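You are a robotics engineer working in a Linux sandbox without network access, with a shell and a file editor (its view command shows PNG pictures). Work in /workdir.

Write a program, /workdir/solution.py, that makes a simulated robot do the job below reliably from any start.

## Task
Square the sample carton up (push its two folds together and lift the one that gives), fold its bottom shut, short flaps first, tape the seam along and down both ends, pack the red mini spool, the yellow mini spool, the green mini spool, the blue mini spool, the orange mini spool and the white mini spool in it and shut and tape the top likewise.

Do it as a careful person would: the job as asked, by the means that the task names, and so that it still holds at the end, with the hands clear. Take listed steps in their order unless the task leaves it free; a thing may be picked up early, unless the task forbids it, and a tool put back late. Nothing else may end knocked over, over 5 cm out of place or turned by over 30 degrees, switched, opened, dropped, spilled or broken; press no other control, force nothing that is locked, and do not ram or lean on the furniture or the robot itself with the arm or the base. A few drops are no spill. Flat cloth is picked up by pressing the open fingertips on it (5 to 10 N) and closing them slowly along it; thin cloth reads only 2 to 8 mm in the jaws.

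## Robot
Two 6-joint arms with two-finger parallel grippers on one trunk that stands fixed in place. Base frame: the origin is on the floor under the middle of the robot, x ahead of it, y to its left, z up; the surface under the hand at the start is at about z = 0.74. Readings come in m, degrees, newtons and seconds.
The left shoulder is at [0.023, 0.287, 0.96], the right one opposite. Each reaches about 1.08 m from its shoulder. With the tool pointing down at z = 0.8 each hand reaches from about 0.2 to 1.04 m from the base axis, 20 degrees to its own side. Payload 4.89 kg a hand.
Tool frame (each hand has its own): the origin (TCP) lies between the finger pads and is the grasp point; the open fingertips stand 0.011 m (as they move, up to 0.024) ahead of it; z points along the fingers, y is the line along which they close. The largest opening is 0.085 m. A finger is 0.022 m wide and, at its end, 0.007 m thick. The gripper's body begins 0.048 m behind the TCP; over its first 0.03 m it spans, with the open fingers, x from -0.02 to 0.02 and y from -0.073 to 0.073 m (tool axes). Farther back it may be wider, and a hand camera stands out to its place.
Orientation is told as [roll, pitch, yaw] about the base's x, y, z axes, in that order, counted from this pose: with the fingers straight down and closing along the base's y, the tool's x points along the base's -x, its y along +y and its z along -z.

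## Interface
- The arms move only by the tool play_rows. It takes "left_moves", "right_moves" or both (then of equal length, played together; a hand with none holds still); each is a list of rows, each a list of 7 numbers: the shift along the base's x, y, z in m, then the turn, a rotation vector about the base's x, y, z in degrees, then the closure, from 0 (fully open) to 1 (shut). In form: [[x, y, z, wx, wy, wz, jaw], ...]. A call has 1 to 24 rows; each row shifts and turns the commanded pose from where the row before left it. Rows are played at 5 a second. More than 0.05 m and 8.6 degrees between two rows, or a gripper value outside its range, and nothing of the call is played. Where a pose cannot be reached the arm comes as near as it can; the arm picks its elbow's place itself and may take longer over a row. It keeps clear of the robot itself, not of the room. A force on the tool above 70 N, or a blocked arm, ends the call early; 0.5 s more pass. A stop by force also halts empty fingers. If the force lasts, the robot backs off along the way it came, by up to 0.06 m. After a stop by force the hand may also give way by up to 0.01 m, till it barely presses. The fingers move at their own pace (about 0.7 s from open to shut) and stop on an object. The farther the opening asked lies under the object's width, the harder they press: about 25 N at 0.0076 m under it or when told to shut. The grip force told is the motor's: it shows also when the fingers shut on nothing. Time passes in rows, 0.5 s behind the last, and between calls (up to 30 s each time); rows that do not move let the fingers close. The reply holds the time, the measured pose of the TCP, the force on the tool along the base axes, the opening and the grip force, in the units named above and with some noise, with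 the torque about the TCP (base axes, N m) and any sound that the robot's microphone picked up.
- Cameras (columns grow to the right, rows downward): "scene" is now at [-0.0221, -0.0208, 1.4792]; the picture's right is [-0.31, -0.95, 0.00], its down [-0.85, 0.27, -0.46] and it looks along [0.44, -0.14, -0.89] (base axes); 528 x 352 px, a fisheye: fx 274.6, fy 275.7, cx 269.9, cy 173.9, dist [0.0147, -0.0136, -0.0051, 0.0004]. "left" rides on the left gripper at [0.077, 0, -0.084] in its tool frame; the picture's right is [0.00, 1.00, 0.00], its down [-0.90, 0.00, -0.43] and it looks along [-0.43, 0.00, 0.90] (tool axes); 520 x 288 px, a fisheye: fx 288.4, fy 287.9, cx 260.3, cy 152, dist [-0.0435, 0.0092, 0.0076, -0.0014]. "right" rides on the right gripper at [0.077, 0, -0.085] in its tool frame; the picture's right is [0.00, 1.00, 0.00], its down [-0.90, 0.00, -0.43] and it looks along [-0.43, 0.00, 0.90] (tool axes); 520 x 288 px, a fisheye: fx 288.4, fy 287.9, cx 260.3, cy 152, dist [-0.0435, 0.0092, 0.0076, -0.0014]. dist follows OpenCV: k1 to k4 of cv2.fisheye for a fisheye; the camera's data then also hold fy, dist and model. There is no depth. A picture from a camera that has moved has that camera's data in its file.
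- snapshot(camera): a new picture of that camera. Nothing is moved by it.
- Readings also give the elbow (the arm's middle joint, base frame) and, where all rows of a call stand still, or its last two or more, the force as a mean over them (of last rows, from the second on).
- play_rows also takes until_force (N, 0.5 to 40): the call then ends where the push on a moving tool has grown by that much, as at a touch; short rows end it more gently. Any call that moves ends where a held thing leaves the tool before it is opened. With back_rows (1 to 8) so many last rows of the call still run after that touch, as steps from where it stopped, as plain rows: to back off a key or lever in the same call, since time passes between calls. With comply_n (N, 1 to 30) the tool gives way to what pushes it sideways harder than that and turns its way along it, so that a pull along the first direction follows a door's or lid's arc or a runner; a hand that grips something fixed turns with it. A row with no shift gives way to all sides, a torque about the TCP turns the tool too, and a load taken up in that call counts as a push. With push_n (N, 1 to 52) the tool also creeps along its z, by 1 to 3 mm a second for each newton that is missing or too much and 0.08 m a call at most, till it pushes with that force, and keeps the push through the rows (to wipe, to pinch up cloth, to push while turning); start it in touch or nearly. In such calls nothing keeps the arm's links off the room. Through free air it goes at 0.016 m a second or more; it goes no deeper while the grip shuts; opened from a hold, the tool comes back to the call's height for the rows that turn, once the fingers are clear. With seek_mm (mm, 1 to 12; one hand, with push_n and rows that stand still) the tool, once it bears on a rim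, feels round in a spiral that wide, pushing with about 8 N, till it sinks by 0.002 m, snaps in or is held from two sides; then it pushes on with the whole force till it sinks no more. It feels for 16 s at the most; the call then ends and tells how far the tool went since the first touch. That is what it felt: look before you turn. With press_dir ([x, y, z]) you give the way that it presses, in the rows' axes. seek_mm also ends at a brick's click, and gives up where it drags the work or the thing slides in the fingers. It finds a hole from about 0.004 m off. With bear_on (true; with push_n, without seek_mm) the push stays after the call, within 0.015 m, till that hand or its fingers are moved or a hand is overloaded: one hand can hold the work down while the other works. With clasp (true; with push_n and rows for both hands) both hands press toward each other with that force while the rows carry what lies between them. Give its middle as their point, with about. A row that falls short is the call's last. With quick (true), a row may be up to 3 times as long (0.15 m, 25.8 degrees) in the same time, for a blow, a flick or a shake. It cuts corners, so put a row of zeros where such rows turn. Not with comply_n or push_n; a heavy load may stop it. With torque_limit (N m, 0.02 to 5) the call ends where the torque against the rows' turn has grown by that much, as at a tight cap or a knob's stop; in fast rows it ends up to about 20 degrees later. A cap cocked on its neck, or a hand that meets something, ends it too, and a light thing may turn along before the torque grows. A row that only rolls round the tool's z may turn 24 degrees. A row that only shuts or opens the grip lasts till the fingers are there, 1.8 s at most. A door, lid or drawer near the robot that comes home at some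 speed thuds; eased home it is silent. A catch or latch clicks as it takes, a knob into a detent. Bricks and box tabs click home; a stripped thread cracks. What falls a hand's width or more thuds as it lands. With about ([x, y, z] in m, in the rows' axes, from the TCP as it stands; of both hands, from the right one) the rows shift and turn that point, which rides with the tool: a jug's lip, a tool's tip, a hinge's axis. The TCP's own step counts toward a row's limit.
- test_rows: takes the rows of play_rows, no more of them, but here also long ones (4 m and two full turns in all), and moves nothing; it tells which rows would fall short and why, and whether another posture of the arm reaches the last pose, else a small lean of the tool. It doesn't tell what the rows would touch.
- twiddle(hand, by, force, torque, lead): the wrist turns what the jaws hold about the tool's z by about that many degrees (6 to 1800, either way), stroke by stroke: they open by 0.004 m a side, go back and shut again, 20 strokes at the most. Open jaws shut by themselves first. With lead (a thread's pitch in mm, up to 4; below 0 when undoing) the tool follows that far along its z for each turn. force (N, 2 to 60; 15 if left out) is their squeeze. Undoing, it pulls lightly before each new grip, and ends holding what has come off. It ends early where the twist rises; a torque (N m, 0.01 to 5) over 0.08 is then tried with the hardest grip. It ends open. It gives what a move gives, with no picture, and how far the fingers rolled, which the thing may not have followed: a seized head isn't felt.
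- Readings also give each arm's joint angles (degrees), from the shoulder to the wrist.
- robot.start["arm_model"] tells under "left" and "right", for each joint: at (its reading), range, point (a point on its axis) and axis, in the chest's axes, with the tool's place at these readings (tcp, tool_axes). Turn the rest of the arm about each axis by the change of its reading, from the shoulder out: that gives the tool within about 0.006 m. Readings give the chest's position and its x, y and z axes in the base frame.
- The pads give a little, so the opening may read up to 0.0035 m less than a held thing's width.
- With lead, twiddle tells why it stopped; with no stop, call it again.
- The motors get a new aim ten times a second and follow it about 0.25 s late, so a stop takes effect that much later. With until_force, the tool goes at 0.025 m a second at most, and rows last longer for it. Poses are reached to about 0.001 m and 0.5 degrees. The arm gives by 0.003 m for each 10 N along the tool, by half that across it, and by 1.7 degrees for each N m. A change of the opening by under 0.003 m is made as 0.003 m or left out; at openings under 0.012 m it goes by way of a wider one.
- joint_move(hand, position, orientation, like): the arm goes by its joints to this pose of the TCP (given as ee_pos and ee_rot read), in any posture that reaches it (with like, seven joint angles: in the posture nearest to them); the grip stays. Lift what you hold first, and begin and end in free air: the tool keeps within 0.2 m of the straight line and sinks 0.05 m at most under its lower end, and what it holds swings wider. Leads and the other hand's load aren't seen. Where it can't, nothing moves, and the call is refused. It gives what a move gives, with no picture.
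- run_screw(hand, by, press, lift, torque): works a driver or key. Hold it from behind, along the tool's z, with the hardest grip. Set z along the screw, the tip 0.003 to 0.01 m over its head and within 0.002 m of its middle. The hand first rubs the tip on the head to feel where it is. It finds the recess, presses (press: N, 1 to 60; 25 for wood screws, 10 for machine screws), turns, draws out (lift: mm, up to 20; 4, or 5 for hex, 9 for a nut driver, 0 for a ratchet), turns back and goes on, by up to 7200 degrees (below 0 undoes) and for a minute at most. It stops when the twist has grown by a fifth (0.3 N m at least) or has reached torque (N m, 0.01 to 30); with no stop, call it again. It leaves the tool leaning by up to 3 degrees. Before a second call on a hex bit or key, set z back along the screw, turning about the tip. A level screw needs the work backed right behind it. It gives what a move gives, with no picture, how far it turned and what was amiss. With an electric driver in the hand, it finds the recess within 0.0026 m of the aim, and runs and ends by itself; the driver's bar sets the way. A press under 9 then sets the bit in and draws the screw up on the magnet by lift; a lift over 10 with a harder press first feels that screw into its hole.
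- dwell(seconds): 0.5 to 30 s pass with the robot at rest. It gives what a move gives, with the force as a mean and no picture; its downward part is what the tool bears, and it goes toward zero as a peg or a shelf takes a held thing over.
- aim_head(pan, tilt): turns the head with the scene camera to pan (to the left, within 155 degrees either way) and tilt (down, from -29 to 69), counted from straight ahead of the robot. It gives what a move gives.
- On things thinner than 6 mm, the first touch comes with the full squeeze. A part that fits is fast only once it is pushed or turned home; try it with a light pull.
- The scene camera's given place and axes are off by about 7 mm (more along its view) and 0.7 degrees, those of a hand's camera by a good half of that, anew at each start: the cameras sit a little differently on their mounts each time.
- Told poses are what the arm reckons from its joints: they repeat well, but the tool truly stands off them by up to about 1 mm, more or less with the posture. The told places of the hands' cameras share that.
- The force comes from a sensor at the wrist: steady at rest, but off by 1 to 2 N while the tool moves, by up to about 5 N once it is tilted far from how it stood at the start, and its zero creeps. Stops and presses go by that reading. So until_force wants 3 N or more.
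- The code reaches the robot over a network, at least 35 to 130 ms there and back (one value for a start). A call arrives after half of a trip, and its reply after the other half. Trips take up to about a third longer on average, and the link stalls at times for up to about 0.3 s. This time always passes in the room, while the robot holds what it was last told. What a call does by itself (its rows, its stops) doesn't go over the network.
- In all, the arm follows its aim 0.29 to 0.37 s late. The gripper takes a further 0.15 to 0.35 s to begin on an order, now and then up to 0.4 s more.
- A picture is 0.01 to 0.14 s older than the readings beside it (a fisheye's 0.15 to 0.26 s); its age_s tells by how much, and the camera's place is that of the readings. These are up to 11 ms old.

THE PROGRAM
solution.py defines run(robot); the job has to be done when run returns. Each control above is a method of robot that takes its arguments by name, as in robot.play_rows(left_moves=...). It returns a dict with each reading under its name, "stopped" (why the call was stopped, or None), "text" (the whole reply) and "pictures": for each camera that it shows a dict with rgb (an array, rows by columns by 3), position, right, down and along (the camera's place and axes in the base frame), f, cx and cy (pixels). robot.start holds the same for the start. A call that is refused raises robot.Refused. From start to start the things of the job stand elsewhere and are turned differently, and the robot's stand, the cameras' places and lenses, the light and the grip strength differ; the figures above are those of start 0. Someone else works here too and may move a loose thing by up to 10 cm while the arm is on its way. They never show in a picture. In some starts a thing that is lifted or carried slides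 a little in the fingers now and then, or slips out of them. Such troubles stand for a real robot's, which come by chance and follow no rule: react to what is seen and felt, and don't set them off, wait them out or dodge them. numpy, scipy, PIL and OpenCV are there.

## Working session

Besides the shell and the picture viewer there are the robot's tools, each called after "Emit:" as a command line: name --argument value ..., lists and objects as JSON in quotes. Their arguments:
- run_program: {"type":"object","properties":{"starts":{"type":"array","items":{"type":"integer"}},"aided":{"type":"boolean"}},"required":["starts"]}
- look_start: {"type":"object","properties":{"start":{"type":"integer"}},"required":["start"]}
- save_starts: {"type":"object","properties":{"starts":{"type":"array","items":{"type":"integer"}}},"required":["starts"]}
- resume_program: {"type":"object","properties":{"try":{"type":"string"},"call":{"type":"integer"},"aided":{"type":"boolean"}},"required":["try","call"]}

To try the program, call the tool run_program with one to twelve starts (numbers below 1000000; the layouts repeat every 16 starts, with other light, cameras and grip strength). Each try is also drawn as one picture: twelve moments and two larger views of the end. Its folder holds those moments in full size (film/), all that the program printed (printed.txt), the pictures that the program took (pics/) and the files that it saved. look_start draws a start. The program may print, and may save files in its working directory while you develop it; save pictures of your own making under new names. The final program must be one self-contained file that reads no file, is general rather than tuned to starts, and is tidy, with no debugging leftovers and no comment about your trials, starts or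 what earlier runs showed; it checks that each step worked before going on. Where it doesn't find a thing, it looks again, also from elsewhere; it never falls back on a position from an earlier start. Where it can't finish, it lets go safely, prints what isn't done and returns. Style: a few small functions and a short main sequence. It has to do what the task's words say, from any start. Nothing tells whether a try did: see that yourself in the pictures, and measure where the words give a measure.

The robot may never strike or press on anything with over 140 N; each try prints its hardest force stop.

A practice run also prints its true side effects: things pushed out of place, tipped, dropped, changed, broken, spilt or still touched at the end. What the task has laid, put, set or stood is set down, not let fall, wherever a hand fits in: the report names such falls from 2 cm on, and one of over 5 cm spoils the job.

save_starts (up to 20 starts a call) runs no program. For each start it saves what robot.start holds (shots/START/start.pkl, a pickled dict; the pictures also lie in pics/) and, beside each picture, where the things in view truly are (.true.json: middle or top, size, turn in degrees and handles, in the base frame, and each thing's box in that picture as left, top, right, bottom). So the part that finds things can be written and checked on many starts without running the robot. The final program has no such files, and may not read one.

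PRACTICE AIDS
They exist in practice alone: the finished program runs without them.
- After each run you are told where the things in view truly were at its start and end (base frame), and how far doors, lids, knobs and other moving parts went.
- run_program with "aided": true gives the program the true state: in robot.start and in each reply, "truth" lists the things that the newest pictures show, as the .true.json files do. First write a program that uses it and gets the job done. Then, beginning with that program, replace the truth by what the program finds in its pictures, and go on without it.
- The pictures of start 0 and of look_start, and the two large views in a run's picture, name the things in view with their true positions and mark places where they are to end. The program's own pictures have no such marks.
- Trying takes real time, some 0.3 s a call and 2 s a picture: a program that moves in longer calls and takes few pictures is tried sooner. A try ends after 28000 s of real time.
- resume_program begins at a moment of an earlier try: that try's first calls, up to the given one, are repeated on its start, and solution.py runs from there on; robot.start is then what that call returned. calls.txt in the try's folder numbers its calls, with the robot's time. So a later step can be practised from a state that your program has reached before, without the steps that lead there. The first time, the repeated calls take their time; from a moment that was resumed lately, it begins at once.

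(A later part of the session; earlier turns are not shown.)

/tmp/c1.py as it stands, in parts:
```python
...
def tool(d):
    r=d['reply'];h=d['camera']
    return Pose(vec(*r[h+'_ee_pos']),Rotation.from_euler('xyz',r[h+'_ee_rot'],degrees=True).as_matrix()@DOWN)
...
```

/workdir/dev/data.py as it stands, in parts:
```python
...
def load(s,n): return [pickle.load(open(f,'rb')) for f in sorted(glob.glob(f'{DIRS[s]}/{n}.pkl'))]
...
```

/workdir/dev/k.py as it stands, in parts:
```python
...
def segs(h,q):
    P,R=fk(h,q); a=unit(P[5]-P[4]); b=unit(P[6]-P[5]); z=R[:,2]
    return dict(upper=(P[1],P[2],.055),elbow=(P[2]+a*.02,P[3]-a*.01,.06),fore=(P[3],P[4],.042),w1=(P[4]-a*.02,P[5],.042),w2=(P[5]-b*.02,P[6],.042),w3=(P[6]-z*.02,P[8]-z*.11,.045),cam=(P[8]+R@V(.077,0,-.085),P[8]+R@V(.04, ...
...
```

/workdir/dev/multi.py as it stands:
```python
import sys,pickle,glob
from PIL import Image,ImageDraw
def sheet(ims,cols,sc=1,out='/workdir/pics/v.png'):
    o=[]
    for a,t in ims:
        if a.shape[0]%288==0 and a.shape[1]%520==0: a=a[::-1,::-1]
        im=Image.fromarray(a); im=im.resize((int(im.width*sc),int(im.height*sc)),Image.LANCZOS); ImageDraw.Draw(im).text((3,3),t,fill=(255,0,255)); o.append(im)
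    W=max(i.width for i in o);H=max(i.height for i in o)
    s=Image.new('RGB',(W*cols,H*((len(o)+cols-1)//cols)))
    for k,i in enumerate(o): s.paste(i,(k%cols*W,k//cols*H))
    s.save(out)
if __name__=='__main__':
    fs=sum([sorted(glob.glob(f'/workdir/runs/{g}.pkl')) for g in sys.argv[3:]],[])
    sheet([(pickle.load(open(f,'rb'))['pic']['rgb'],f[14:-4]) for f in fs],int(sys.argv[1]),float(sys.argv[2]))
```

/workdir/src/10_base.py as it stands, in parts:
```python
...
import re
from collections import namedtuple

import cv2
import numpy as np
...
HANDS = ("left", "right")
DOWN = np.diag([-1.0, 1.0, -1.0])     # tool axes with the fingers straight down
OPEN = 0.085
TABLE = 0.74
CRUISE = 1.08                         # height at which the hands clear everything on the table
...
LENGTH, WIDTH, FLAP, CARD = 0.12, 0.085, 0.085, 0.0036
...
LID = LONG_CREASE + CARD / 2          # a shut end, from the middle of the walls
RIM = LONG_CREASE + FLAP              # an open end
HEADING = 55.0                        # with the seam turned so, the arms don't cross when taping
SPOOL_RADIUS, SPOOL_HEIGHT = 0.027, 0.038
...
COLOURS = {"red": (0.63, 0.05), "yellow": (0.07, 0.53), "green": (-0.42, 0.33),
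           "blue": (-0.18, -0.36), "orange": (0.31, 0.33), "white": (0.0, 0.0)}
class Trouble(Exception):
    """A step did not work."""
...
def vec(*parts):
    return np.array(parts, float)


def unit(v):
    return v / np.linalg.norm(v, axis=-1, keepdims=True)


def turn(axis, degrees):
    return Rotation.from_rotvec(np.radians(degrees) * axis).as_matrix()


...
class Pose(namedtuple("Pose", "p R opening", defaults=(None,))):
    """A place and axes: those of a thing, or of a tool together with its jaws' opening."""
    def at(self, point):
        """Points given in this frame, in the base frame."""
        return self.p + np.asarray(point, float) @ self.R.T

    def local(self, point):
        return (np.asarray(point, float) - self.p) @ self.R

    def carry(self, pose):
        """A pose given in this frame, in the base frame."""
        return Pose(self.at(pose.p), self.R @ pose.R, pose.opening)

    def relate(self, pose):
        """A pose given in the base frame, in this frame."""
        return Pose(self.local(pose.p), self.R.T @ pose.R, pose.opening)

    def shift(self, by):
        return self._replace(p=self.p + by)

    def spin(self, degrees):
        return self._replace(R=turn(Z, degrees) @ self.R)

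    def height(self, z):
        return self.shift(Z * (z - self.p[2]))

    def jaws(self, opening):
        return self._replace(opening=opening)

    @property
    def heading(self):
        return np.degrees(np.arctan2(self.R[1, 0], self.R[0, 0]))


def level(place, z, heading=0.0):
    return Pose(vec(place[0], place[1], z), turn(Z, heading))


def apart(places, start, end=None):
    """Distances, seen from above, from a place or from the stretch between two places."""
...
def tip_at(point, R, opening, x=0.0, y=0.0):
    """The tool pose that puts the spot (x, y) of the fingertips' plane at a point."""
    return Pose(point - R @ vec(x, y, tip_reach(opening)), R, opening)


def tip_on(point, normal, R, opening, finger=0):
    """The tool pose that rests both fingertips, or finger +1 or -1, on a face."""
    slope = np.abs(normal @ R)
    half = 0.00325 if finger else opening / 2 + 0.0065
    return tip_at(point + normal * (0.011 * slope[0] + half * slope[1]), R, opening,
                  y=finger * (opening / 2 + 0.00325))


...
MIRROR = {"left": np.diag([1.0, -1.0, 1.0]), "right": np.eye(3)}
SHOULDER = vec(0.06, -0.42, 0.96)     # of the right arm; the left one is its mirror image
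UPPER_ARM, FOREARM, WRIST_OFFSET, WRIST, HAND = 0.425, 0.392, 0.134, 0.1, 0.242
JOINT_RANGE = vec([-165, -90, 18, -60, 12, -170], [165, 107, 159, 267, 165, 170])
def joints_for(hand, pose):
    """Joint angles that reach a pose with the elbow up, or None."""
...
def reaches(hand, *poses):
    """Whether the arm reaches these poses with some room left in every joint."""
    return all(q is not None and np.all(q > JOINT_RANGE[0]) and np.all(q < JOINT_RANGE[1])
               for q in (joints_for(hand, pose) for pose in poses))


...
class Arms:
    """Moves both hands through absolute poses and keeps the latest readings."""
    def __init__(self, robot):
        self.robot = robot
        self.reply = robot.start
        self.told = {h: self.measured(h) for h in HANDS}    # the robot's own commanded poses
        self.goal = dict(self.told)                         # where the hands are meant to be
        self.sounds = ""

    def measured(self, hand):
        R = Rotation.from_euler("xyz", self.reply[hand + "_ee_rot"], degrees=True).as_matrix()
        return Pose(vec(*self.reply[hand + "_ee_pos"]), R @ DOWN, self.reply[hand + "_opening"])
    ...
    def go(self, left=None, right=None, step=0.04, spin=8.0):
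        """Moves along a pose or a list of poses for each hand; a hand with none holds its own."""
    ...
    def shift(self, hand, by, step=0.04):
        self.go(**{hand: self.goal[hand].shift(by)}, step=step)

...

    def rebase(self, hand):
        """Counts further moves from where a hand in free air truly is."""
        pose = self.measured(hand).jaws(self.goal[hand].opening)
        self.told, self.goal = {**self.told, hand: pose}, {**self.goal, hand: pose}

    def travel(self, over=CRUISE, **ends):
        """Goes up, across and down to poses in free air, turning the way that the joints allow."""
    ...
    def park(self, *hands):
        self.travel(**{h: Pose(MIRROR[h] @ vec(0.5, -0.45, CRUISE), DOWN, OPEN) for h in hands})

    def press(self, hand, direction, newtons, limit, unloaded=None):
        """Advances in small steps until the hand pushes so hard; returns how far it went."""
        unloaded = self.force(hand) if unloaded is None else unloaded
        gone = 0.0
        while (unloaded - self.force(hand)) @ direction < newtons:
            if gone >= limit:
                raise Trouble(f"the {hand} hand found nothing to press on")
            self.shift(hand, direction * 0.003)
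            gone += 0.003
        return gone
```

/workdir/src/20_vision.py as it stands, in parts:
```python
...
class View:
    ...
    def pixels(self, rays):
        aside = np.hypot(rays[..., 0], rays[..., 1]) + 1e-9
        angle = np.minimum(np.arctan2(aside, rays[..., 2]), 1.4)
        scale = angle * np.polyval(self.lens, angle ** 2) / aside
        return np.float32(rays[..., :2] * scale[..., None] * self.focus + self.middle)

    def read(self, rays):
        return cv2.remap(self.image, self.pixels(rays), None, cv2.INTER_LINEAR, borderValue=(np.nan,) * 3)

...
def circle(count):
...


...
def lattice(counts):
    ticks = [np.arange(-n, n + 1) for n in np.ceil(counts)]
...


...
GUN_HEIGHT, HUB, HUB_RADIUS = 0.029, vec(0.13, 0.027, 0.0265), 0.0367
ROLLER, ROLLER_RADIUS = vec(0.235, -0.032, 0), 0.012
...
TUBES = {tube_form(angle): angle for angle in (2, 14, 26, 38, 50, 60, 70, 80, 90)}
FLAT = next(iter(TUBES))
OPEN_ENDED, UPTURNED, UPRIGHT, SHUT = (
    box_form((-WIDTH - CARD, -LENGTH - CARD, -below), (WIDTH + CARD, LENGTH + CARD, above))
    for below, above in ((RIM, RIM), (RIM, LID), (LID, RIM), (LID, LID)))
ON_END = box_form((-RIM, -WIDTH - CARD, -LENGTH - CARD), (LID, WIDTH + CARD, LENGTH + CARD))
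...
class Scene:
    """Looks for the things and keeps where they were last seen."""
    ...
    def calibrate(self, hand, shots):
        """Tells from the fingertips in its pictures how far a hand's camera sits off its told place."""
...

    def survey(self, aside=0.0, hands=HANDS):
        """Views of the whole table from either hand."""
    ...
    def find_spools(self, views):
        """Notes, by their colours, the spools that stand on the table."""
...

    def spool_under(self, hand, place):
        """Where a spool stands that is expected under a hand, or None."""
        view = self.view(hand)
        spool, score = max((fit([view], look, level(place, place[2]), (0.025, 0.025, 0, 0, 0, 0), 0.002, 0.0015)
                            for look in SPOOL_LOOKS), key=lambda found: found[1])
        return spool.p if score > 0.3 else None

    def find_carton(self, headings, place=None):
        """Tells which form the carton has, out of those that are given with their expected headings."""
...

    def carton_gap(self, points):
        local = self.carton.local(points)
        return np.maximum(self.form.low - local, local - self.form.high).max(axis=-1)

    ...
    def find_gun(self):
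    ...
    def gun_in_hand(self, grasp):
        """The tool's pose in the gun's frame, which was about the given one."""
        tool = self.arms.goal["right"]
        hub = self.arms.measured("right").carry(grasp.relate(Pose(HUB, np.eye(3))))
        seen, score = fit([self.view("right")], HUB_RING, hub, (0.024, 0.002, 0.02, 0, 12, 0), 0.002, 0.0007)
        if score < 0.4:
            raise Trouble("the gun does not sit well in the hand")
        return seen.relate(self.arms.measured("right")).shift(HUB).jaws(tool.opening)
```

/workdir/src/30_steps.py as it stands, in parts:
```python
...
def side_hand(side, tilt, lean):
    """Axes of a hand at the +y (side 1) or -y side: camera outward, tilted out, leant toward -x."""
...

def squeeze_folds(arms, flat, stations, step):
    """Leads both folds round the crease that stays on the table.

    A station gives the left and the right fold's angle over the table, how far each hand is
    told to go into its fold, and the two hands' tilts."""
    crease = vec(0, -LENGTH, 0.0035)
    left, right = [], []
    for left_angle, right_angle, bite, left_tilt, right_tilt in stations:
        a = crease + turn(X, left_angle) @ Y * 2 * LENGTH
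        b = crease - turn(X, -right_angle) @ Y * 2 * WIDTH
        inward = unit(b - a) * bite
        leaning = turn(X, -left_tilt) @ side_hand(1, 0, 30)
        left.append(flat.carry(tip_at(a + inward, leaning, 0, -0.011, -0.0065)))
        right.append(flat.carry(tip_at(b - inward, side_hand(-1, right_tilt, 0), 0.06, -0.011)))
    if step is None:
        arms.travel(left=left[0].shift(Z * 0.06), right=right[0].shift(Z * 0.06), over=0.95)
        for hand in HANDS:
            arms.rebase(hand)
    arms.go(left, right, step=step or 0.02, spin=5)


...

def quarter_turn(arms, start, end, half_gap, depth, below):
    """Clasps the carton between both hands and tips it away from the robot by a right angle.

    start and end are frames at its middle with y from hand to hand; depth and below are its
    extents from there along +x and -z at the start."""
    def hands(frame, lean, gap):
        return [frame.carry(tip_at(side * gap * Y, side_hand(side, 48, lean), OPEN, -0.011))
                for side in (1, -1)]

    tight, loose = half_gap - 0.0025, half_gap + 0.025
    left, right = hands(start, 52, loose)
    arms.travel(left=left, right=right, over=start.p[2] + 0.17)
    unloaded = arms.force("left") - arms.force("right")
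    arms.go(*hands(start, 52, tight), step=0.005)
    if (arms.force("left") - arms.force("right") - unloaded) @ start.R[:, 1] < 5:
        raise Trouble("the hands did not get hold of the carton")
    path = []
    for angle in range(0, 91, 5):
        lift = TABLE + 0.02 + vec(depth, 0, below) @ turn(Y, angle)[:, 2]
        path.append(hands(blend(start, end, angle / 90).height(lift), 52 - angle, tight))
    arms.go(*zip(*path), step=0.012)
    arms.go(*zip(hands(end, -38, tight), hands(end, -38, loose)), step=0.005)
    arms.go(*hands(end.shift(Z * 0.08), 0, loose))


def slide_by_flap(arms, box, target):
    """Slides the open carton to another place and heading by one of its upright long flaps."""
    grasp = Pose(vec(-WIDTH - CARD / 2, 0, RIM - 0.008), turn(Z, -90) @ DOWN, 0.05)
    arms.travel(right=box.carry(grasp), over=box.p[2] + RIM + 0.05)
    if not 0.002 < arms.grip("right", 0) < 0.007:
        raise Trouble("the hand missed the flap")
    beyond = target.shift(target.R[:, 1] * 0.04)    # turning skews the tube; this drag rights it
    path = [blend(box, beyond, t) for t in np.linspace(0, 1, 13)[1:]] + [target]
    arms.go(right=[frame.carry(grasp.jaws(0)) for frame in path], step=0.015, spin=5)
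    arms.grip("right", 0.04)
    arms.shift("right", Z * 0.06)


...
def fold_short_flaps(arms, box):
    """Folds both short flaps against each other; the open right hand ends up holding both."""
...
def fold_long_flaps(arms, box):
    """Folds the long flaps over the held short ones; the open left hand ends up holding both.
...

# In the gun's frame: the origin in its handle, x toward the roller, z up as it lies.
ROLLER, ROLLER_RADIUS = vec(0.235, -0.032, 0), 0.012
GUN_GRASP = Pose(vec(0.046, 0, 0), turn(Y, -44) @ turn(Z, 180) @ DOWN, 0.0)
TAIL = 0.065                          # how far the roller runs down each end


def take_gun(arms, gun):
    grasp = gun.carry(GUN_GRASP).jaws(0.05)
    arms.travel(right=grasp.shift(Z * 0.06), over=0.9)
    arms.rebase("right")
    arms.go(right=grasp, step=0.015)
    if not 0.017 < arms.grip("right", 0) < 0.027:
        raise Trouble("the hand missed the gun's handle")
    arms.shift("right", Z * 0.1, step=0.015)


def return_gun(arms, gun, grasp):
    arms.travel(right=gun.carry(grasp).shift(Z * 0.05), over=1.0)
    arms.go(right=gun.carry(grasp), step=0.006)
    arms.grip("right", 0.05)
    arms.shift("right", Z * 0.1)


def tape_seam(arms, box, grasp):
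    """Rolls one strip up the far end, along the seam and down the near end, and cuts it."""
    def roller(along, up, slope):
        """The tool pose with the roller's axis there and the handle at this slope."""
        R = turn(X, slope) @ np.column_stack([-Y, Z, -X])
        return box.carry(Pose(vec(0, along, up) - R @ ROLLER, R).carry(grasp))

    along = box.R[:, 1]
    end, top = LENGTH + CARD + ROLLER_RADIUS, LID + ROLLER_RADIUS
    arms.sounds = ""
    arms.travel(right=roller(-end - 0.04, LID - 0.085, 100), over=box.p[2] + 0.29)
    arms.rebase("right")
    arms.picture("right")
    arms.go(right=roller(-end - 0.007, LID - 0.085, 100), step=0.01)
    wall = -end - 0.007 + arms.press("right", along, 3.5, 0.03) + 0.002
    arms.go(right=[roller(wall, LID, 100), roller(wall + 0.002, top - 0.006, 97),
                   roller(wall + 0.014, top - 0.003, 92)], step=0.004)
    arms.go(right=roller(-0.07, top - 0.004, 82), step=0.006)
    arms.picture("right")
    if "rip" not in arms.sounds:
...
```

```bash
cd /workdir && python3 - <<'EOF'
s=open('src/30_steps.py').read()
a=s.index('def squeeze_folds('); b=s.index('def quarter_turn(')
s=s[:a]+'''def at_folds(flat, left_angle, right_angle, bite, right_tilt=None):
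    """Both hands in the folds, when these stand at such angles round the crease on the table."""
    crease = vec(0, -LENGTH, 0.0035)
    left = crease + turn(X, left_angle) @ Y * 2 * LENGTH
    right = crease - turn(X, -right_angle) @ Y * 2 * WIDTH
    inward = unit(right - left) * bite
    left_tilt = np.interp(left_angle, [0, 3, 15], [6, 17, 40])
    right_tilt = right_tilt or np.interp(right_angle, [30, 60, 75], [10, 28, 42])
    return (flat.carry(tip_at(left + inward, turn(X, -left_tilt) @ side_hand(1, 0, 30), 0, -0.011, -0.0065)),
            flat.carry(tip_at(right - inward, side_hand(-1, right_tilt, 0), 0.06, -0.011)))


def open_tube(arms, flat, angle):
    """Pushes the folds together, lifts the right one and bends on past square, for it springs back."""
    def lead(stations, step):
        arms.go(*zip(*(at_folds(flat, *station) for station in stations)), step=step, spin=5)

    angle, gap = (2, 0.012) if angle < 10 else (angle - 6, 0.025)
    left, right = at_folds(flat, 0, angle, -gap)
    arms.travel(left=left.shift(Z * 0.06), right=right.shift(Z * 0.06), over=0.98)
    arms.rebase(*HANDS)
    arms.go(left, right, step=0.012)
    if angle == 2:
        lead([(0, 2, 0), (0, 1.4, 0.018)], 0.003)
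        lead([(0, 6, 0.018)], 0.002)
    lead([(0, b, bite) for b, bite in ((8, 0.015), (12, 0.009), (16, 0.006), (20, 0.005), (32, 0.002))
          if b >= angle] or [(0, angle, 0.002)], 0.005)
    rise = [(0, b, 0.002) for b in range(35, 61, 5) if b > angle]
    over = [(a, 60 + a / 3.6, 0.002) for a in range(3, 55, 3)]
    lead(rise + over + over[-1:] * 15, 0.012)
    back = [(a, b, 0.002, 42) for a, b in ((45, 81), (36, 84), (24, 86), (15, 85), (8, 82), (3, 79), (2, 74))]
    lead(back + [(2, 68, -0.01, 42), (3, 62, -0.02, 42)], 0.01)


'''+s[b:]
s=s.replace('''def slide_by_flap(arms, box, target):
    """Slides the open carton to another place and heading by one of its upright long flaps."""
''','''def slide_by_flap(arms, box, target, drag):
    """Slides the open carton to another place and heading by one of its upright long flaps.

    Turning skews a carton that is open at both ends; a last drag along the seam rights it."""
''').replace('''    beyond = target.shift(target.R[:, 1] * 0.04)    # turning skews the tube; this drag rights it
''','''    beyond = target.shift(target.R[:, 1] * drag)
''')
a=s.index("# In the gun's frame")
s=s[:a]+'''GUN_GRASP = Pose(vec(0.046, 0, 0), turn(Y, -44) @ turn(Z, 180) @ DOWN, 0.0)
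TAIL = 0.08                           # how far the roller runs down each end


def take_gun(arms, scene):
    for _ in range(5):
        arms.travel(right=scene.gun.carry(GUN_GRASP).jaws(OPEN).shift(Z * 0.1), over=scene.clear_height)
        seen = scene.gun_under_hand()
        if seen is None:
            scene.find_gun()
            continue
        moved, scene.gun = apart(seen.p, scene.gun.p), seen
        if moved > 0.02:
            continue
        grasp = scene.gun.carry(GUN_GRASP).jaws(0.05)
        arms.rebase("right")
        arms.go(right=[grasp.shift(Z * 0.05), grasp], step=0.015)
        if 0.017 < arms.grip("right", 0) < 0.027:
            arms.held = ("right", grasp)
            arms.shift("right", Z * 0.05, step=0.015)
            return
        arms.grip("right", 0.05)
    raise Trouble("the hand did not get hold of the gun")


def return_gun(arms, scene, place, grasp=GUN_GRASP):
    arms.set_down("right", place.carry(grasp).jaws(0.05), scene.clear_height)
    scene.gun = place


def tape_seam(arms, scene):
    """Rolls one strip up the far end, along the seam and down the near end, and cuts it."""
    def roller(along, up, slope):
        """The tool pose with the roller's axis there and the handle at this slope."""
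        R = turn(X, slope) @ np.column_stack([-Y, Z, -X])
        return box.carry(Pose(vec(0, along, up) - R @ ROLLER, R).carry(grasp))

    box, grasp = scene.carton, GUN_GRASP
    along = box.R[:, 1]
    end, top = LENGTH + CARD + ROLLER_RADIUS, LID + ROLLER_RADIUS
    arms.sounds = ""
    arms.travel(right=roller(-end - 0.04, LID - TAIL + 0.03, 100), over=box.p[2] + 0.29)
    arms.rebase("right")
    grasp = scene.gun_in_hand(grasp)
    arms.go(right=roller(-end - 0.009, LID - TAIL, 100), step=0.01)
    wall = -end - 0.009 + arms.press("right", along, 3.5, 0.03) + 0.002
    arms.go(right=[roller(wall, LID, 100), roller(wall + 0.002, top - 0.006, 97),
                   roller(wall + 0.014, top - 0.003, 92)], step=0.004)
    arms.go(right=roller(-0.07, top - 0.004, 82), step=0.006)
    grasp = scene.gun_in_hand(grasp)
    if "rip" not in arms.sounds:
        raise Trouble("the tape did not take")
    aside = box.carry(tip_on(vec(0.06, 0.01, LID), Z, turn(Z, -65) @ side_hand(1, 45, 0), 0.04))
    arms.go(left=[arms.goal["left"].shift(Z * 0.035), aside.shift(Z * 0.02)])
    unloaded = arms.force("left")
    arms.go(left=aside.shift(Z * -0.011), step=0.006)
    arms.press("left", -Z, 22, 0.02, unloaded)
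    arms.go(right=[roller(0.03, top - 0.004, 68), roller(end - 0.016, top - 0.005, 47)], step=0.008)
    grasp = scene.gun_in_hand(grasp)
    arms.go(right=[roller(end - 0.006, top - 0.005, 40), roller(end - 0.004, LID - 0.003, 32)], step=0.005)
    arms.go(right=roller(end - 0.005, LID - TAIL, 32), step=0.005)
    arms.go(right=[roller(end + 0.02, LID - TAIL + 0.02, 40), roller(end + 0.07, top + 0.04, 65)])
    if "snap" not in arms.sounds:
        raise Trouble("the tape was not cut")
    arms.shift("left", Z * 0.06)
    return grasp


# ---------------------------------------------------------------- handling the spools

SLOTS = [vec(across, along, 0) for along in (-0.067, 0.067, 0.0) for across in (-0.035, 0.035)]
SPOOL_GRIP, HOVER = 0.027, 0.075      # heights of the TCP over a spool's foot, and over the grasp
SPOOL_SQUEEZE, SPOOL_RELEASE, SPOOL_APPROACH = 0.045, 0.062, 0.074
PACKING_LEAN = 15
# Balls that enclose a hand, as their middles in the tool's frame and their radii.
HAND_BALLS = vec(*[(0, side * y, z, radius) for side in (1, -1) for y, z, radius in
                   ((0.04, 0.003, 0.012), (0.045, -0.022, 0.015), (0.052, -0.06, 0.024))],
                 (0, 0, -0.1, 0.047), (0, 0, -0.17, 0.05), (0, 0, -HAND, 0.06), (0.08, 0, -0.092, 0.028))


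def spool_grasp(place, heading, lean, foot=TABLE):
    """A hand round an upright spool, with its wrist leant back from the heading."""
    return Pose(vec(*place[:2], foot + SPOOL_GRIP), turn(Z, heading) @ turn(Y, -lean) @ DOWN, SPOOL_APPROACH)


def room_round(scene, hand, grasp, colour):
    """How far a hand at a spool stays from the carton and the other spools; -1 out of reach."""
    if not reaches(hand, grasp, grasp.shift(Z * HOVER)):
        return -1
    balls = grasp.at(HAND_BALLS[:, :3])
    gaps = [np.maximum(apart(balls, top) - SPOOL_RADIUS, balls[:, 2] - top[2])
            for other, top in scene.spools.items() if other != colour]
    return (np.min([scene.carton_gap(balls), *gaps], axis=0) - HAND_BALLS[:, 3]).min()


def choose_hold(scene, colour, places, hands=("left",), leans=(PACKING_LEAN,)):
    """The hand, heading and lean that suit a spool at all these places, or None."""
    for lean in leans:
        for hand in hands:
            room = {heading: min(room_round(scene, hand, spool_grasp(place, heading, lean), colour)
                                 for place in places) for heading in range(-180, 180, 10)}
            roomy = [heading for heading in room if room[heading] > 0.003]
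            if roomy:       # with room to spare, the wrist stays on the robot's side of the spool
                return hand, max(roomy, key=lambda heading: min(room[heading], 0.012)
                                 + 0.01 * np.sign(lean) * np.cos(np.radians(heading))), lean
    return None


def take_spool(arms, scene, colour, hand, heading, lean):
    place = scene.spools.pop(colour)
    arms.travel(**{hand: spool_grasp(place, heading, lean).shift(Z * HOVER).jaws(OPEN)}, over=scene.clear_height)
    place = scene.spool_under(hand, place)
    if place is None:
        raise Trouble(f"the {colour} spool is not where it was")
    grasp = spool_grasp(place, heading, lean)
    arms.rebase(hand)
    arms.go(**{hand: [grasp.shift(Z * 0.045), grasp]}, step=0.012)
    if abs(arms.grip(hand, SPOOL_SQUEEZE) - 2 * SPOOL_RADIUS) > 0.006:
        raise Trouble(f"the hand missed the {colour} spool")
    arms.held = (hand, grasp)


def in_the_way(scene, places):
    """Whether spools at these places would meet the carton, or the hands that work on it."""
    work, flat = scene.work, scene.carton
    lanes = [(scene.carton.p, scene.packing.p, 0.2)]
    if scene.form is not UPRIGHT:
        lanes += [(scene.carton.p, work.p, 0.215), (work.at((0.02, 0, 0)), work.at((0.01, 0.235, 0)), 0.085)]
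    if scene.form in TUBES:
        lanes += [(flat.at((-0.1, 0.14, 0)), flat.at((-0.02, 0.14, 0)), 0.078)]
    return np.any([apart(places, start, end) < width for start, end, width in lanes], axis=0)


def set_spool_aside(arms, scene, colour):
    """Moves a spool to the nearest free place from which the left hand can pack it."""
    place = scene.spools[colour]
    spots = scene.table.at(vec(0.195, -0.205, SPOOL_HEIGHT) + lattice((15, 16, 0)) * 0.01)
    crowded = [apart(spots, top) < 0.078 for other, top in scene.spools.items() if other != colour]
    unsafe = [in_the_way(scene, spots + error) for error in circle(4) * 0.008]
    spots = spots[~np.any(crowded + unsafe, axis=0)]
    for spot in sorted(spots, key=lambda spot: apart(spot, place)):
        hold = choose_hold(scene, colour, [spot, spot + X * 0.008]) and choose_hold(
            scene, colour, [place, spot], HANDS, (PACKING_LEAN, 25, -25, -35, -45))
        if hold:
            take_spool(arms, scene, colour, *hold)
            arms.set_down(hold[0], spool_grasp(spot, *hold[1:]), scene.clear_height)
            scene.spools[colour] = spot
            return
    raise Trouble(f"there is no way to move the {colour} spool")


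def put_in_slot(arms, scene, slot):
    """Sets the held spool on the carton's floor, with the camera toward the carton's middle."""
    box = scene.carton
    heading = box.heading + np.degrees(np.arctan2(0.9 * np.sign(slot[1] or -1), np.sign(slot[0])))
    floor = TABLE + CARD * (2 if slot[1] else 1)
    end = spool_grasp(box.at(slot), heading, PACKING_LEAN, floor).jaws(SPOOL_SQUEEZE)
    entry = end.shift(box.R @ slot * -0.3 + Z * 0.055)
    way_in = [entry.height(scene.clear_height), entry, end.shift(Z * 0.048)]
    arms.travel(left=way_in[0], over=scene.clear_height)
    arms.rebase("left")
    arms.go(left=way_in, step=0.02)
    arms.go(left=end, step=0.008)
    arms.release("left", SPOOL_RELEASE)
    arms.go(left=[pose.jaws(SPOOL_RELEASE) for pose in way_in[::-1]], step=0.02)
'''
open('src/30_steps.py','w').write(s)

s=open('src/20_vision.py').read()
s=s.replace('''    def carton_gap(self, points):''','''    @property
    def clear_height(self):
        """The height of a TCP that carries a spool over the carton and all else that it works with."""
        return TABLE + max(self.form.height + self.form.high[2], SPOOL_HEIGHT) + 0.055

    def carton_gap(self, points):''')
s=s.replace('''        tool = self.arms.goal["right"]
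        hub = self.arms.measured("right").carry(grasp.relate(Pose(HUB, np.eye(3))))
''','''        tool = self.arms.measured("right").jaws(0)
        hub = tool.carry(grasp.relate(Pose(HUB, np.eye(3))))
''').replace('''        return seen.relate(self.arms.measured("right")).shift(HUB).jaws(tool.opening)
''','''        grasp = seen.relate(tool).shift(HUB)
        return grasp.shift(-Y * grasp.p[1])
''')
open('src/20_vision.py','w').write(s)

s=open('src/10_base.py').read()
s=s.replace('''        self.sounds = ""

''','''        self.sounds = ""
        self.held = None                                    # a hand, and where it took what it carries

''')
s=s.replace('''    def rebase(self, hand):
        """Counts further moves from where a hand in free air truly is."""
        pose = self.measured(hand).jaws(self.goal[hand].opening)
        self.told, self.goal = {**self.told, hand: pose}, {**self.goal, hand: pose}
''','''    def rebase(self, *hands):
        """Counts further moves from where hands in free air truly are."""
        poses = {h: self.measured(h).jaws(self.goal[h].opening) for h in hands}
        self.told, self.goal = {**self.told, **poses}, {**self.goal, **poses}
''')
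s=s.replace('''    def press(self,''','''    def check_hold(self):
        hand, _ = self.held
        if self.measured(hand).opening < self.goal[hand].opening + 0.002:
            self.held = None
            raise Trouble(f"the {hand} hand lost what it carried")

    def release(self, hand, opening):
        self.check_hold()
        self.held = None
        self.grip(hand, opening)

    def set_down(self, hand, pose, over):
        """Carries the held thing to a pose, opens the jaws as that tells, and rises."""
        holding = pose.jaws(self.goal[hand].opening)
        self.travel(**{hand: holding.shift(Z * 0.05)}, over=over)
        self.rebase(hand)
        self.go(**{hand: holding}, step=0.007)
        self.release(hand, pose.opening)
        self.shift(hand, Z * 0.07)

    def press(self,''')
open('src/10_base.py','w').write(s)
EOF
cat > src/40_main.py <<'EOF'


# ---------------------------------------------------------------- the job's steps

def look_round(arms, scene):
    """Finds the things and chooses where the carton is turned over and where it is packed."""
    scene.find_everything()
    x = np.clip(scene.table.at((0.11, -0.5, 0))[0], 0.66, 0.77)
    y = np.clip(scene.carton.p[1] - 0.06, -0.24, -0.06)
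    shoulder = MIRROR["left"] @ SHOULDER
    scene.work = level((x, y), TABLE, -45 * y)
    scene.packing = level((x, max(y, shoulder[1] - np.sqrt(0.86 ** 2 - (x - shoulder[0]) ** 2))), TABLE)
    scene.gun_home = scene.gun


def make_room(arms, scene):
    """Sets the spools and the gun aside, as far as they are in the way."""
    for colour in COLOURS:
        if in_the_way(scene, scene.spool(colour)):
            set_spool_aside(arms, scene, colour)
    lacking = scene.carton.local(scene.gun.at(HUB))[1] + LENGTH + 2 * WIDTH + 0.1
    if lacking > 0:
        take_gun(arms, scene)
        return_gun(arms, scene, scene.gun.shift(-Y * (lacking + 0.03)))


def square_up(arms, scene):
    arms.park("left")
    angle = TUBES[scene.find_carton(dict.fromkeys(TUBES, scene.carton.heading))]
    if angle < 70:
        open_tube(arms, scene.carton, angle)
        arms.park("left")
        if TUBES[scene.find_carton(dict.fromkeys(TUBES, scene.carton.heading))] < 70:
            raise Trouble("the carton is not square")


def tip_over(arms, scene, before, after, heading):
    """Tips the carton into its next form, which has this heading at the place of work."""
    heading += scene.work.heading
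    if scene.form is after:
        return
    if scene.form in TUBES:
        middle = scene.carton.at((scene.form.low + scene.form.high) / 2)
        clasp = scene.carton._replace(p=middle), LENGTH + CARD, RIM, WIDTH + CARD
    elif scene.form is UPTURNED:
        clasp = scene.carton.spin(-90), WIDTH + CARD, LENGTH + CARD, RIM
    else:
        clasp = scene.carton, WIDTH + CARD, LID, LENGTH + CARD
    quarter_turn(arms, scene.work.shift(Z * after.height), *clasp)
    arms.park("left")
    scene.find_carton({after: heading}, scene.work.p)


def stand_up(arms, scene):
    tip_over(arms, scene, None, OPEN_ENDED, 0)
    slide_by_flap(arms, scene.carton, level(scene.work.p, TABLE + RIM, HEADING), 0.04)
    scene.find_carton({OPEN_ENDED: HEADING}, scene.work.p)


def seal(arms, scene, shut):
    fold_short_flaps(arms, scene.carton)
    fold_long_flaps(arms, scene.carton)
    scene.form = shut
    take_gun(arms, scene)
    grasp = tape_seam(arms, scene)
    arms.park("left")
    return_gun(arms, scene, scene.gun_home if shut is SHUT else scene.gun, grasp)
    scene.find_carton({shut: HEADING})


def seal_bottom(arms, scene):
    seal(arms, scene, UPTURNED)


def turn_upright(arms, scene):
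    tip_over(arms, scene, None, ON_END, 0)
    tip_over(arms, scene, None, UPRIGHT, 90)
    slide_by_flap(arms, scene.carton, level(scene.packing.p, TABLE + LID, HEADING), 0.0)


def pack(arms, scene, colour):
    arms.park("left")
    scene.find_carton({UPRIGHT: HEADING}, scene.packing.p)
    arms.park("right")
    if not choose_hold(scene, colour, [scene.spool(colour)]):
        set_spool_aside(arms, scene, colour)
    take_spool(arms, scene, colour, *choose_hold(scene, colour, [scene.spool(colour)]))
    put_in_slot(arms, scene, SLOTS[len(scene.packed)])
    scene.packed.append(colour)


def seal_top(arms, scene):
    arms.park("left")
    scene.find_carton({UPRIGHT: HEADING})
    seal(arms, scene, SHUT)
    arms.park(*HANDS)


STEPS = {"find the things": look_round, "make room": make_room, "square the carton up": square_up,
         "stand it bottom up": stand_up, "shut and tape the bottom": seal_bottom,
         "turn it upright": turn_upright,
         **{f"pack the {colour} spool": partial(pack, colour=colour) for colour in COLOURS},
         "shut and tape the top": seal_top}


def run(robot):
    arms = Arms(robot)
    scene = Scene(arms)
    for name, step in STEPS.items():
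        step(arms, scene)
EOF
python3 - <<'EOF'
s=open('/workdir/src/10_base.py').read()
s=s.replace("from collections import namedtuple\n","from collections import namedtuple\nfrom functools import partial\n")
open('/workdir/src/10_base.py','w').write(s)
s=open('/workdir/src/20_vision.py').read()
s=s.replace('''    def spool_under(''','''    def spool(self, colour):
        """Where a spool stands; it is searched for if that isn't known."""
        for aside in (0.0, -0.1, 0.08):
            if colour not in self.spools:
                self.arms.park("right")
                self.find_spools(self.survey(aside, ("left",))["left"])
        if colour not in self.spools:
            raise Trouble(f"the {colour} spool was not found")
        return self.spools[colour]

    def spool_under(''')
open('/workdir/src/20_vision.py','w').write(s)
EOF
cat > dev/dry.py <<'EOF'
# offline run of the whole program on the known layouts (true poses, no physics)
exec(open('/workdir/dev/data.py').read())
import os; os.chdir('/tmp'); import k as K
TB={s:Pose(*t) for s,t in pickle.load(open('/workdir/dev/tables.pk','rb')).items()}
class Dry(Arms):
    def __init__(s):
        s.told={h:Pose(MIRROR[h]@vec(.7,-.45 if h=='right' else -.1,CRUISE),DOWN,OPEN) for h in HANDS}; s.goal=dict(s.told); s.reply={}; s.bad={}; s.n=0; s.gap=(1,); s.rows=0; s.held=None; s.step=''; s.play([s.told])
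    sounds=property(lambda s:'rip snap',lambda s,v:None)
    def measured(s,h): return s.told[h]
    def check_hold(s): pass
    def force(s,h):
        s.n+=1; return vec(1,1,0)*10*s.n*(h=='left')
    def press(s,*a,**k): return .007 if a[0]=='right' and a[1][2]==0 and a[1][1]>0 else 0
    def grip(s,h,o):
        s.go(**{h:s.goal[h].jaws(o)}); return {'take_gun':.022,'take_spool':.054}.get(sys._getframe(1).f_code.co_name,.004)
    def play(s,rows):
        f=sys._getframe(1); s.rows+=len(rows)+3
        while f.f_code.co_name in('go','shift','grip'): f=f.f_back
        nm=s.step[-6:]+'/'+(f.f_code.co_name if f.f_code.co_name!='travel' else f.f_back.f_code.co_name+'.tr')
        for r in rows[::-3][::-1]:
            q={h:joints_for(h,r[h]) for h in HANDS}
            for h in HANDS:
                if q[h] is None: s.bad[nm+':'+h[0]]=None
                elif np.any(q[h]<JOINT_RANGE[0]-3) or np.any(q[h]>JOINT_RANGE[1]+3): s.bad.setdefault(nm+':'+h[0],q[h].astype(int).tolist())
                if q[h] is not None: s.reply[h+'_joint angles']=np.insert(q[h],2,0)
            if all(v is not None for v in q.values()) and np.linalg.norm(r['left'].p-r['right'].p)<.5:
                g=K.gap(K.segs('left',q['left']),K.segs('right',q['right']))
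                if g[0]<s.gap[0]: s.gap=(round(g[0],3),*g[1:],nm)
        s.told=rows[-1]; return len(rows)
class DryScene(Scene):
    def view(s,*a): return None
    def check_carton(s,*a): pass
    def find_everything(s):
        s.table,s.carton,s.gun,s.form=s.T,s.L['flat'],s.L['gun'],FLAT; s.spools={c:vec(*p[:2],.778) for c,p in zip(COLOURS,s.L['spools'])}; s.looks=0
    def spool_under(s,h,p): return p
    def gun_under_hand(s): return s.gun
    def gun_in_hand(s,g): return g
    def __getattr__(s,n): raise AttributeError(n)
TRUE={}
def fit(views,outline,pose,*a):
    f=TRUE['form']; return (TRUE['pose'],1) if outline is f.outline else (pose,0)
def wrap(name,after):
    f=globals()[name]
    def g(*a,**k):
        r=f(*a,**k); after(*a,**k); return r
    globals()[name]=g
wrap('open_tube',lambda *a:TRUE.update(form=list(TUBES)[-2]))
def _q(a,*x):
    end=next(p for p in x if isinstance(p,Pose)); f={round(v.height,3):v for v in(OPEN_ENDED,ON_END,UPRIGHT)}[round(end.p[2]-TABLE,3)]; TRUE.update(form=f,pose=end.spin(90*(f is UPRIGHT)))
wrap('quarter_turn',_q)
wrap('slide_by_flap',lambda *x:TRUE.update(pose=[p for p in x if isinstance(p,Pose)][-1]))
wrap('tape_seam',lambda *x:TRUE.update(form=SHUT if TRUE['form'] is UPRIGHT else UPTURNED))
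wrap('take_spool',lambda a,s,c,h,hd,l:TRUE['log'].append(f'{a.step[0]}{h[0]}{hd}'+(f'/{l}' if l!=15 else '')))
wrap('take_gun',lambda a,s:TRUE['log'].append('G'))
def whole(L,T):
    a=Dry(); s=DryScene(a); s.L,s.T=L,T; TRUE.update(form=FLAT,pose=L['flat'],log=[])
    for a.step,f in STEPS.items():
        try: f(a,s)
        except Trouble as e: a.bad[a.step]=str(e); break
    return a
if __name__=='__main__':
    for n in [int(x)+16 for x in sys.argv[1:]] or LAY:
        a=whole(LAY[n],TB[n]); print(n%16,a.rows//5,' '.join(TRUE['log']),a.bad,a.gap if a.gap[0]<.036 else '')
EOF
time python3 dev/dry.py
```

```text
0 710 ml-30 ml0 ml0 ml-50 G G pl0 pl-10 pl0/25 pl0 pl0 pl0 pl150/-45 pl0 G {'ton up/lead:l': [30, 86, 13, 129, 95, -69], 'tom up/quarter_turn:l': None, 'tom up/park.tr:l': [16, 74, 3, 84, 42, -81], 'pright/quarter_turn:l': None, 'pright/park.tr:l': None} 
1 637 ml-50 ml10 G G pl0 pl0 pl0 pl0 pl0 pl0 G {'pright/quarter_turn:l': None, 'pright/park.tr:l': None} 
2 649 ml10 ml-30 G G pl0 pl-40 pl0 pl0 pl0 pl0 G {'tom up/quarter_turn:l': None, 'tom up/park.tr:l': None, 'pright/quarter_turn:l': None} 
3 621 ml0 ml40 G pl0 pl0 pl0 pl0 pl0 pl0 G {'pright/quarter_turn:l': None} 
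4 611 ml0 G pl0 pl0 pl0 pl0 pl0 pl0 G {'pright/quarter_turn:l': None} 
5 649 ml0 ml-30 G G pl0 pl0 pl-20 pl0 pl0 pl0 G {'tom up/quarter_turn:l': None, 'pright/quarter_turn:l': None} 
6 617 ml0 ml0 G pl0 pl0 pl0 pl0 pl0 pl0 G {'tom up/quarter_turn:l': None, 'pright/quarter_turn:l': None} 
7 648 ml10 G pl-10 pl0 pl150/-45 pl0 pl0/25 pl0 pl10 pl0 G {'tom up/quarter_turn:l': None, 'pright/quarter_turn:l': None, 'pright/park.tr:l': None} 
8 602 G pl0 pl0 pl-20 pl0 pl-10 pl0 G {'pright/quarter_turn:l': None} 
9 622 ml-30 ml-30 G pl-30 pl0 pl0 pl0 pl-30 pl0 G {'tom up/quarter_turn:r': None, 'pright/quarter_turn:l': None} 
10 627 ml-10 ml0 G pl0 pl0 pl0 pl0 pl0 pl0 G {'pright/quarter_turn:l': None} 
11 671 ml0 ml-40 ml0 ml0 G G pl0 pl-30 pl0 pl0 pl0 pl0 G {'tom up/quarter_turn:l': None, 'tom up/park.tr:l': None, 'pright/quarter_turn:l': None, 'pright/park.tr:l': None} 
12 665 ml0 ml30 ml0 G G pl0 pl0 pl0 pl0 pl0 pl0 G {'tom up/quarter_turn:l': None, 'tom up/park.tr:l': [10, 66, 14, 67, 43, -107], 'pright/quarter_turn:l': None} 
13 638 ml0 G G pl0 pl0 pl0 pl0 pl0 pl0 G {'pright/quarter_turn:l': None} 
14 631 ml-50 ml-60 G pl0 pl0 pl0 pl0 pl0 pl0/25 pl0 G {'pright/quarter_turn:l': None, 'pright/park.tr:l': None} 
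15 642 ml0 ml0 G G pl0 pl0 pl0 pl0 pl0 pl0 G {'pright/quarter_turn:l': None} 
real	0m29.516s
user	0m29.536s
sys	0m0.059s
```

```bash
cd /workdir && python3 - <<'EOF'
s=open('/workdir/src/40_main.py').read()
s=s.replace("quarter_turn(arms, scene.work.shift(Z * after.height), *clasp)","quarter_turn(arms, clasp[0], scene.work.shift(Z * after.height), *clasp[1:])")
open('/workdir/src/40_main.py','w').write(s)
s=open('/workdir/dev/dry.py').read()
s=s.replace("(f.f_code.co_name if f.f_code.co_name!='travel'","(f.f_code.co_name+str(f.f_lineno-f.f_code.co_firstlineno) if f.f_code.co_name!='travel'")
open('/workdir/dev/dry.py','w').write(s)
EOF
python3 dev/dry.py
```

```text
Traceback (most recent call last):
  File "/workdir/dev/dry.py", line 63, in <module>
    a=whole(LAY[n],TB[n]); print(n%16,a.rows//5,' '.join(TRUE['log']),a.bad,a.gap if a.gap[0]<.036 else '')
  File "/workdir/dev/dry.py", line 58, in whole
    try: f(a,s)
         ~^^^^^
  File "<string>", line 991, in stand_up
  File "<string>", line 985, in tip_over
  File "/workdir/dev/dry.py", line 45, in g
    r=f(*a,**k); after(*a,**k); return r
                 ~~~~~^^^^^^^^
  File "/workdir/dev/dry.py", line 49, in _q
    end=next(p for p in x if isinstance(p,Pose)); f={round(v.height,3):v for v in(OPEN_ENDED,ON_END,UPRIGHT)}[round(end.p[2]-TABLE,3)]; TRUE.update(form=f,pose=end.spin(90*(f is UPRIGHT)))
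                                                    ~~~~~~~~~~~~~~~~~~~~~~~~~~~~~~~~~~~~~~~~~~~~~~~~~~~~~~~~~^^^^^^^^^^^^^^^^^^^^^^^^^
KeyError: np.float64(0.087)
```

```bash
cd /workdir && sed -i 's/end=next(p for p in x if isinstance(p,Pose))/end=[p for p in x if isinstance(p,Pose)][-1]/' dev/dry.py && python3 dev/dry.py; wc -l src/*
```

```text
0 704 ml-30 ml0 ml0 ml-50 G G pl0 pl-10 pl0/25 pl0 pl0 pl0 pl150/-45 pl0 G {'ton up/lead1:l': [30, 86, 13, 129, 95, -69]} 
1 634 ml-50 ml10 G G pl0 pl0 pl0 pl0 pl0 pl0 G {} 
2 646 ml10 ml-30 G G pl0 pl-40 pl0 pl0 pl0 pl0 G {} 
3 616 ml0 ml40 G pl0 pl0 pl0 pl0 pl0 pl0 G {} 
4 607 ml0 G pl0 pl0 pl0 pl0 pl0 pl0 G {} 
5 642 ml0 ml-30 G G pl0 pl0 pl-20 pl0 pl0 pl0 G {} 
6 612 ml0 ml0 G pl0 pl0 pl0 pl0 pl0 pl0 G {} 
7 644 ml10 G pl-10 pl0 pl150/-45 pl0 pl0/25 pl0 pl10 pl0 G {} 
8 597 G pl0 pl0 pl-20 pl0 pl-10 pl0 G {} 
9 619 ml-30 ml-30 G pl-30 pl0 pl0 pl0 pl-30 pl0 G {} 
10 619 ml-10 ml0 G pl0 pl0 pl0 pl0 pl0 pl0 G {} 
11 667 ml0 ml-40 ml0 ml0 G G pl0 pl-30 pl0 pl0 pl0 pl0 G {} 
12 663 ml0 ml30 ml0 G G pl0 pl0 pl0 pl0 pl0 pl0 G {} 
13 634 ml0 G G pl0 pl0 pl0 pl0 pl0 pl0 G {} 
14 629 ml-50 ml-60 G pl0 pl0 pl0 pl0 pl0 pl0/25 pl0 G {} 
15 637 ml0 ml0 G G pl0 pl0 pl0 pl0 pl0 pl0 G {} 
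  314 src/10_base.py
  306 src/20_vision.py
  316 src/30_steps.py
  110 src/40_main.py
 1046 total
```

```bash
cd /workdir && cat > dev/vis.py <<'EOF'
exec(open('/workdir/dev/data.py').read())
TB={s:Pose(*t) for s,t in pickle.load(open('/workdir/dev/tables.pk','rb')).items()}
def tool(d):
    r=d['reply'];h=d['camera']
    return Pose(vec(*r[h+'_ee_pos']),Rotation.from_euler('xyz',r[h+'_ee_rot'],degrees=True).as_matrix()@DOWN) if h in HANDS else None
def draw(v,rgb,outl,pose,k=1,col=(0,255,255)):
    im=rgb if rgb.shape[0]>400 else cv2.resize(rgb,None,fx=k,fy=k,interpolation=cv2.INTER_CUBIC)
    rays=outl[:,0]-pose.local(v.camera.p); sh=np.abs((rays*outl[:,1]).sum(-1))<np.abs((rays*outl[:,2]).sum(-1))
    for u in v.pixels(v.camera.local(pose.at(outl[sh,0]))): cv2.circle(im,tuple(int(round(x)) for x in (u+.5)*k-.5),2,col,-1)
    return im
SC={}
def views(s,n):
    if s not in SC:
        SC[s]=Scene(None)
        for c,h in zip('LR',HANDS): SC[s].calibrate(h,[(d['pic'],tool(d)) for d in load(s,c+'[12]')])
    return [SC[s].view(d['camera'],d['pic'],tool(d)) for d in load(s,n)]
def rect(v,P): return np.nan_to_num(np.exp(v.read(v.camera.local(P)))-30).clip(0,255).astype(np.uint8)
EOF
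cat > /tmp/d3.py <<'EOF'
exec(open('/workdir/dev/vis.py').read())
ims=[]
y,x=np.meshgrid(np.linspace(.2,-.1,150),np.linspace(.55,-.15,350))
for s in LAY:
    P=TB[s].at(np.stack([x,y,0*x+.12],-1)); a,b=[rect(v,P) for v in views(s,'L?')]
    im=np.where(a*1.*b>0,a/2+b/2,a*1.+b).astype(np.uint8); im[:,100]=(255,0,0); im[275]=(255,0,0); ims.append((im,str(s%16)))
sheet(ims,8,1)
EOF
python3 /tmp/d3.py
```

```text
(no output)
```

View /workdir/pics/v.png

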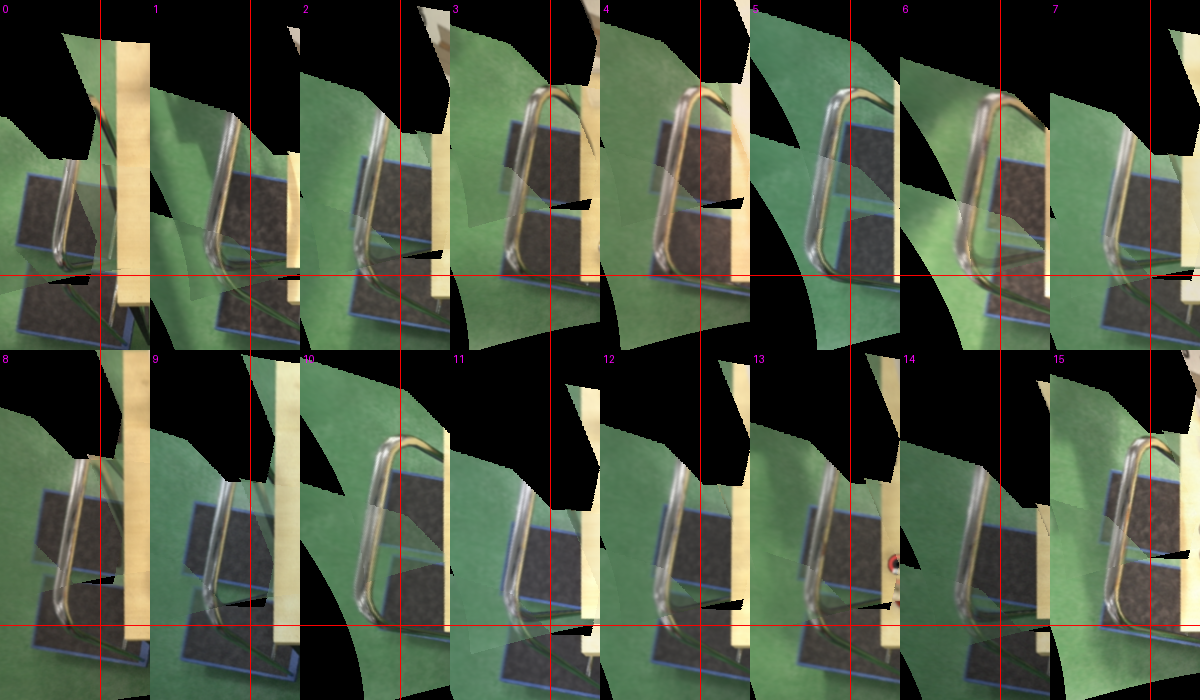

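```bash
cd /workdir; grep -n "def segs" -A14 dev/k.py | cut -c1-220
```

```text
157:def segs(h,q):
158-    P,R=fk(h,q); a=unit(P[5]-P[4]); b=unit(P[6]-P[5]); z=R[:,2]
159-    return dict(upper=(P[1],P[2],.055),elbow=(P[2]+a*.02,P[3]-a*.01,.06),fore=(P[3],P[4],.042),w1=(P[4]-a*.02,P[5],.042),w2=(P[5]-b*.02,P[6],.042),w3=(P[6]-z*.02,P[8]-z*.11,.045),cam=(P[8]+R@V(.077,0,-.085),P[8]+R@V(
160-def sd(s,t):
161-    k=np.linspace(0,1,15)[:,None]; A=s[0]+(s[1]-s[0])*k; B=t[0]+(t[1]-t[0])*k
162-    return np.linalg.norm(A[:,None]-B[None],axis=2).min()-s[2]-t[2]
163-def gap(A,B): return min((round(sd(a,b),3),i,j) for i,a in A.items() for j,b in B.items())
```

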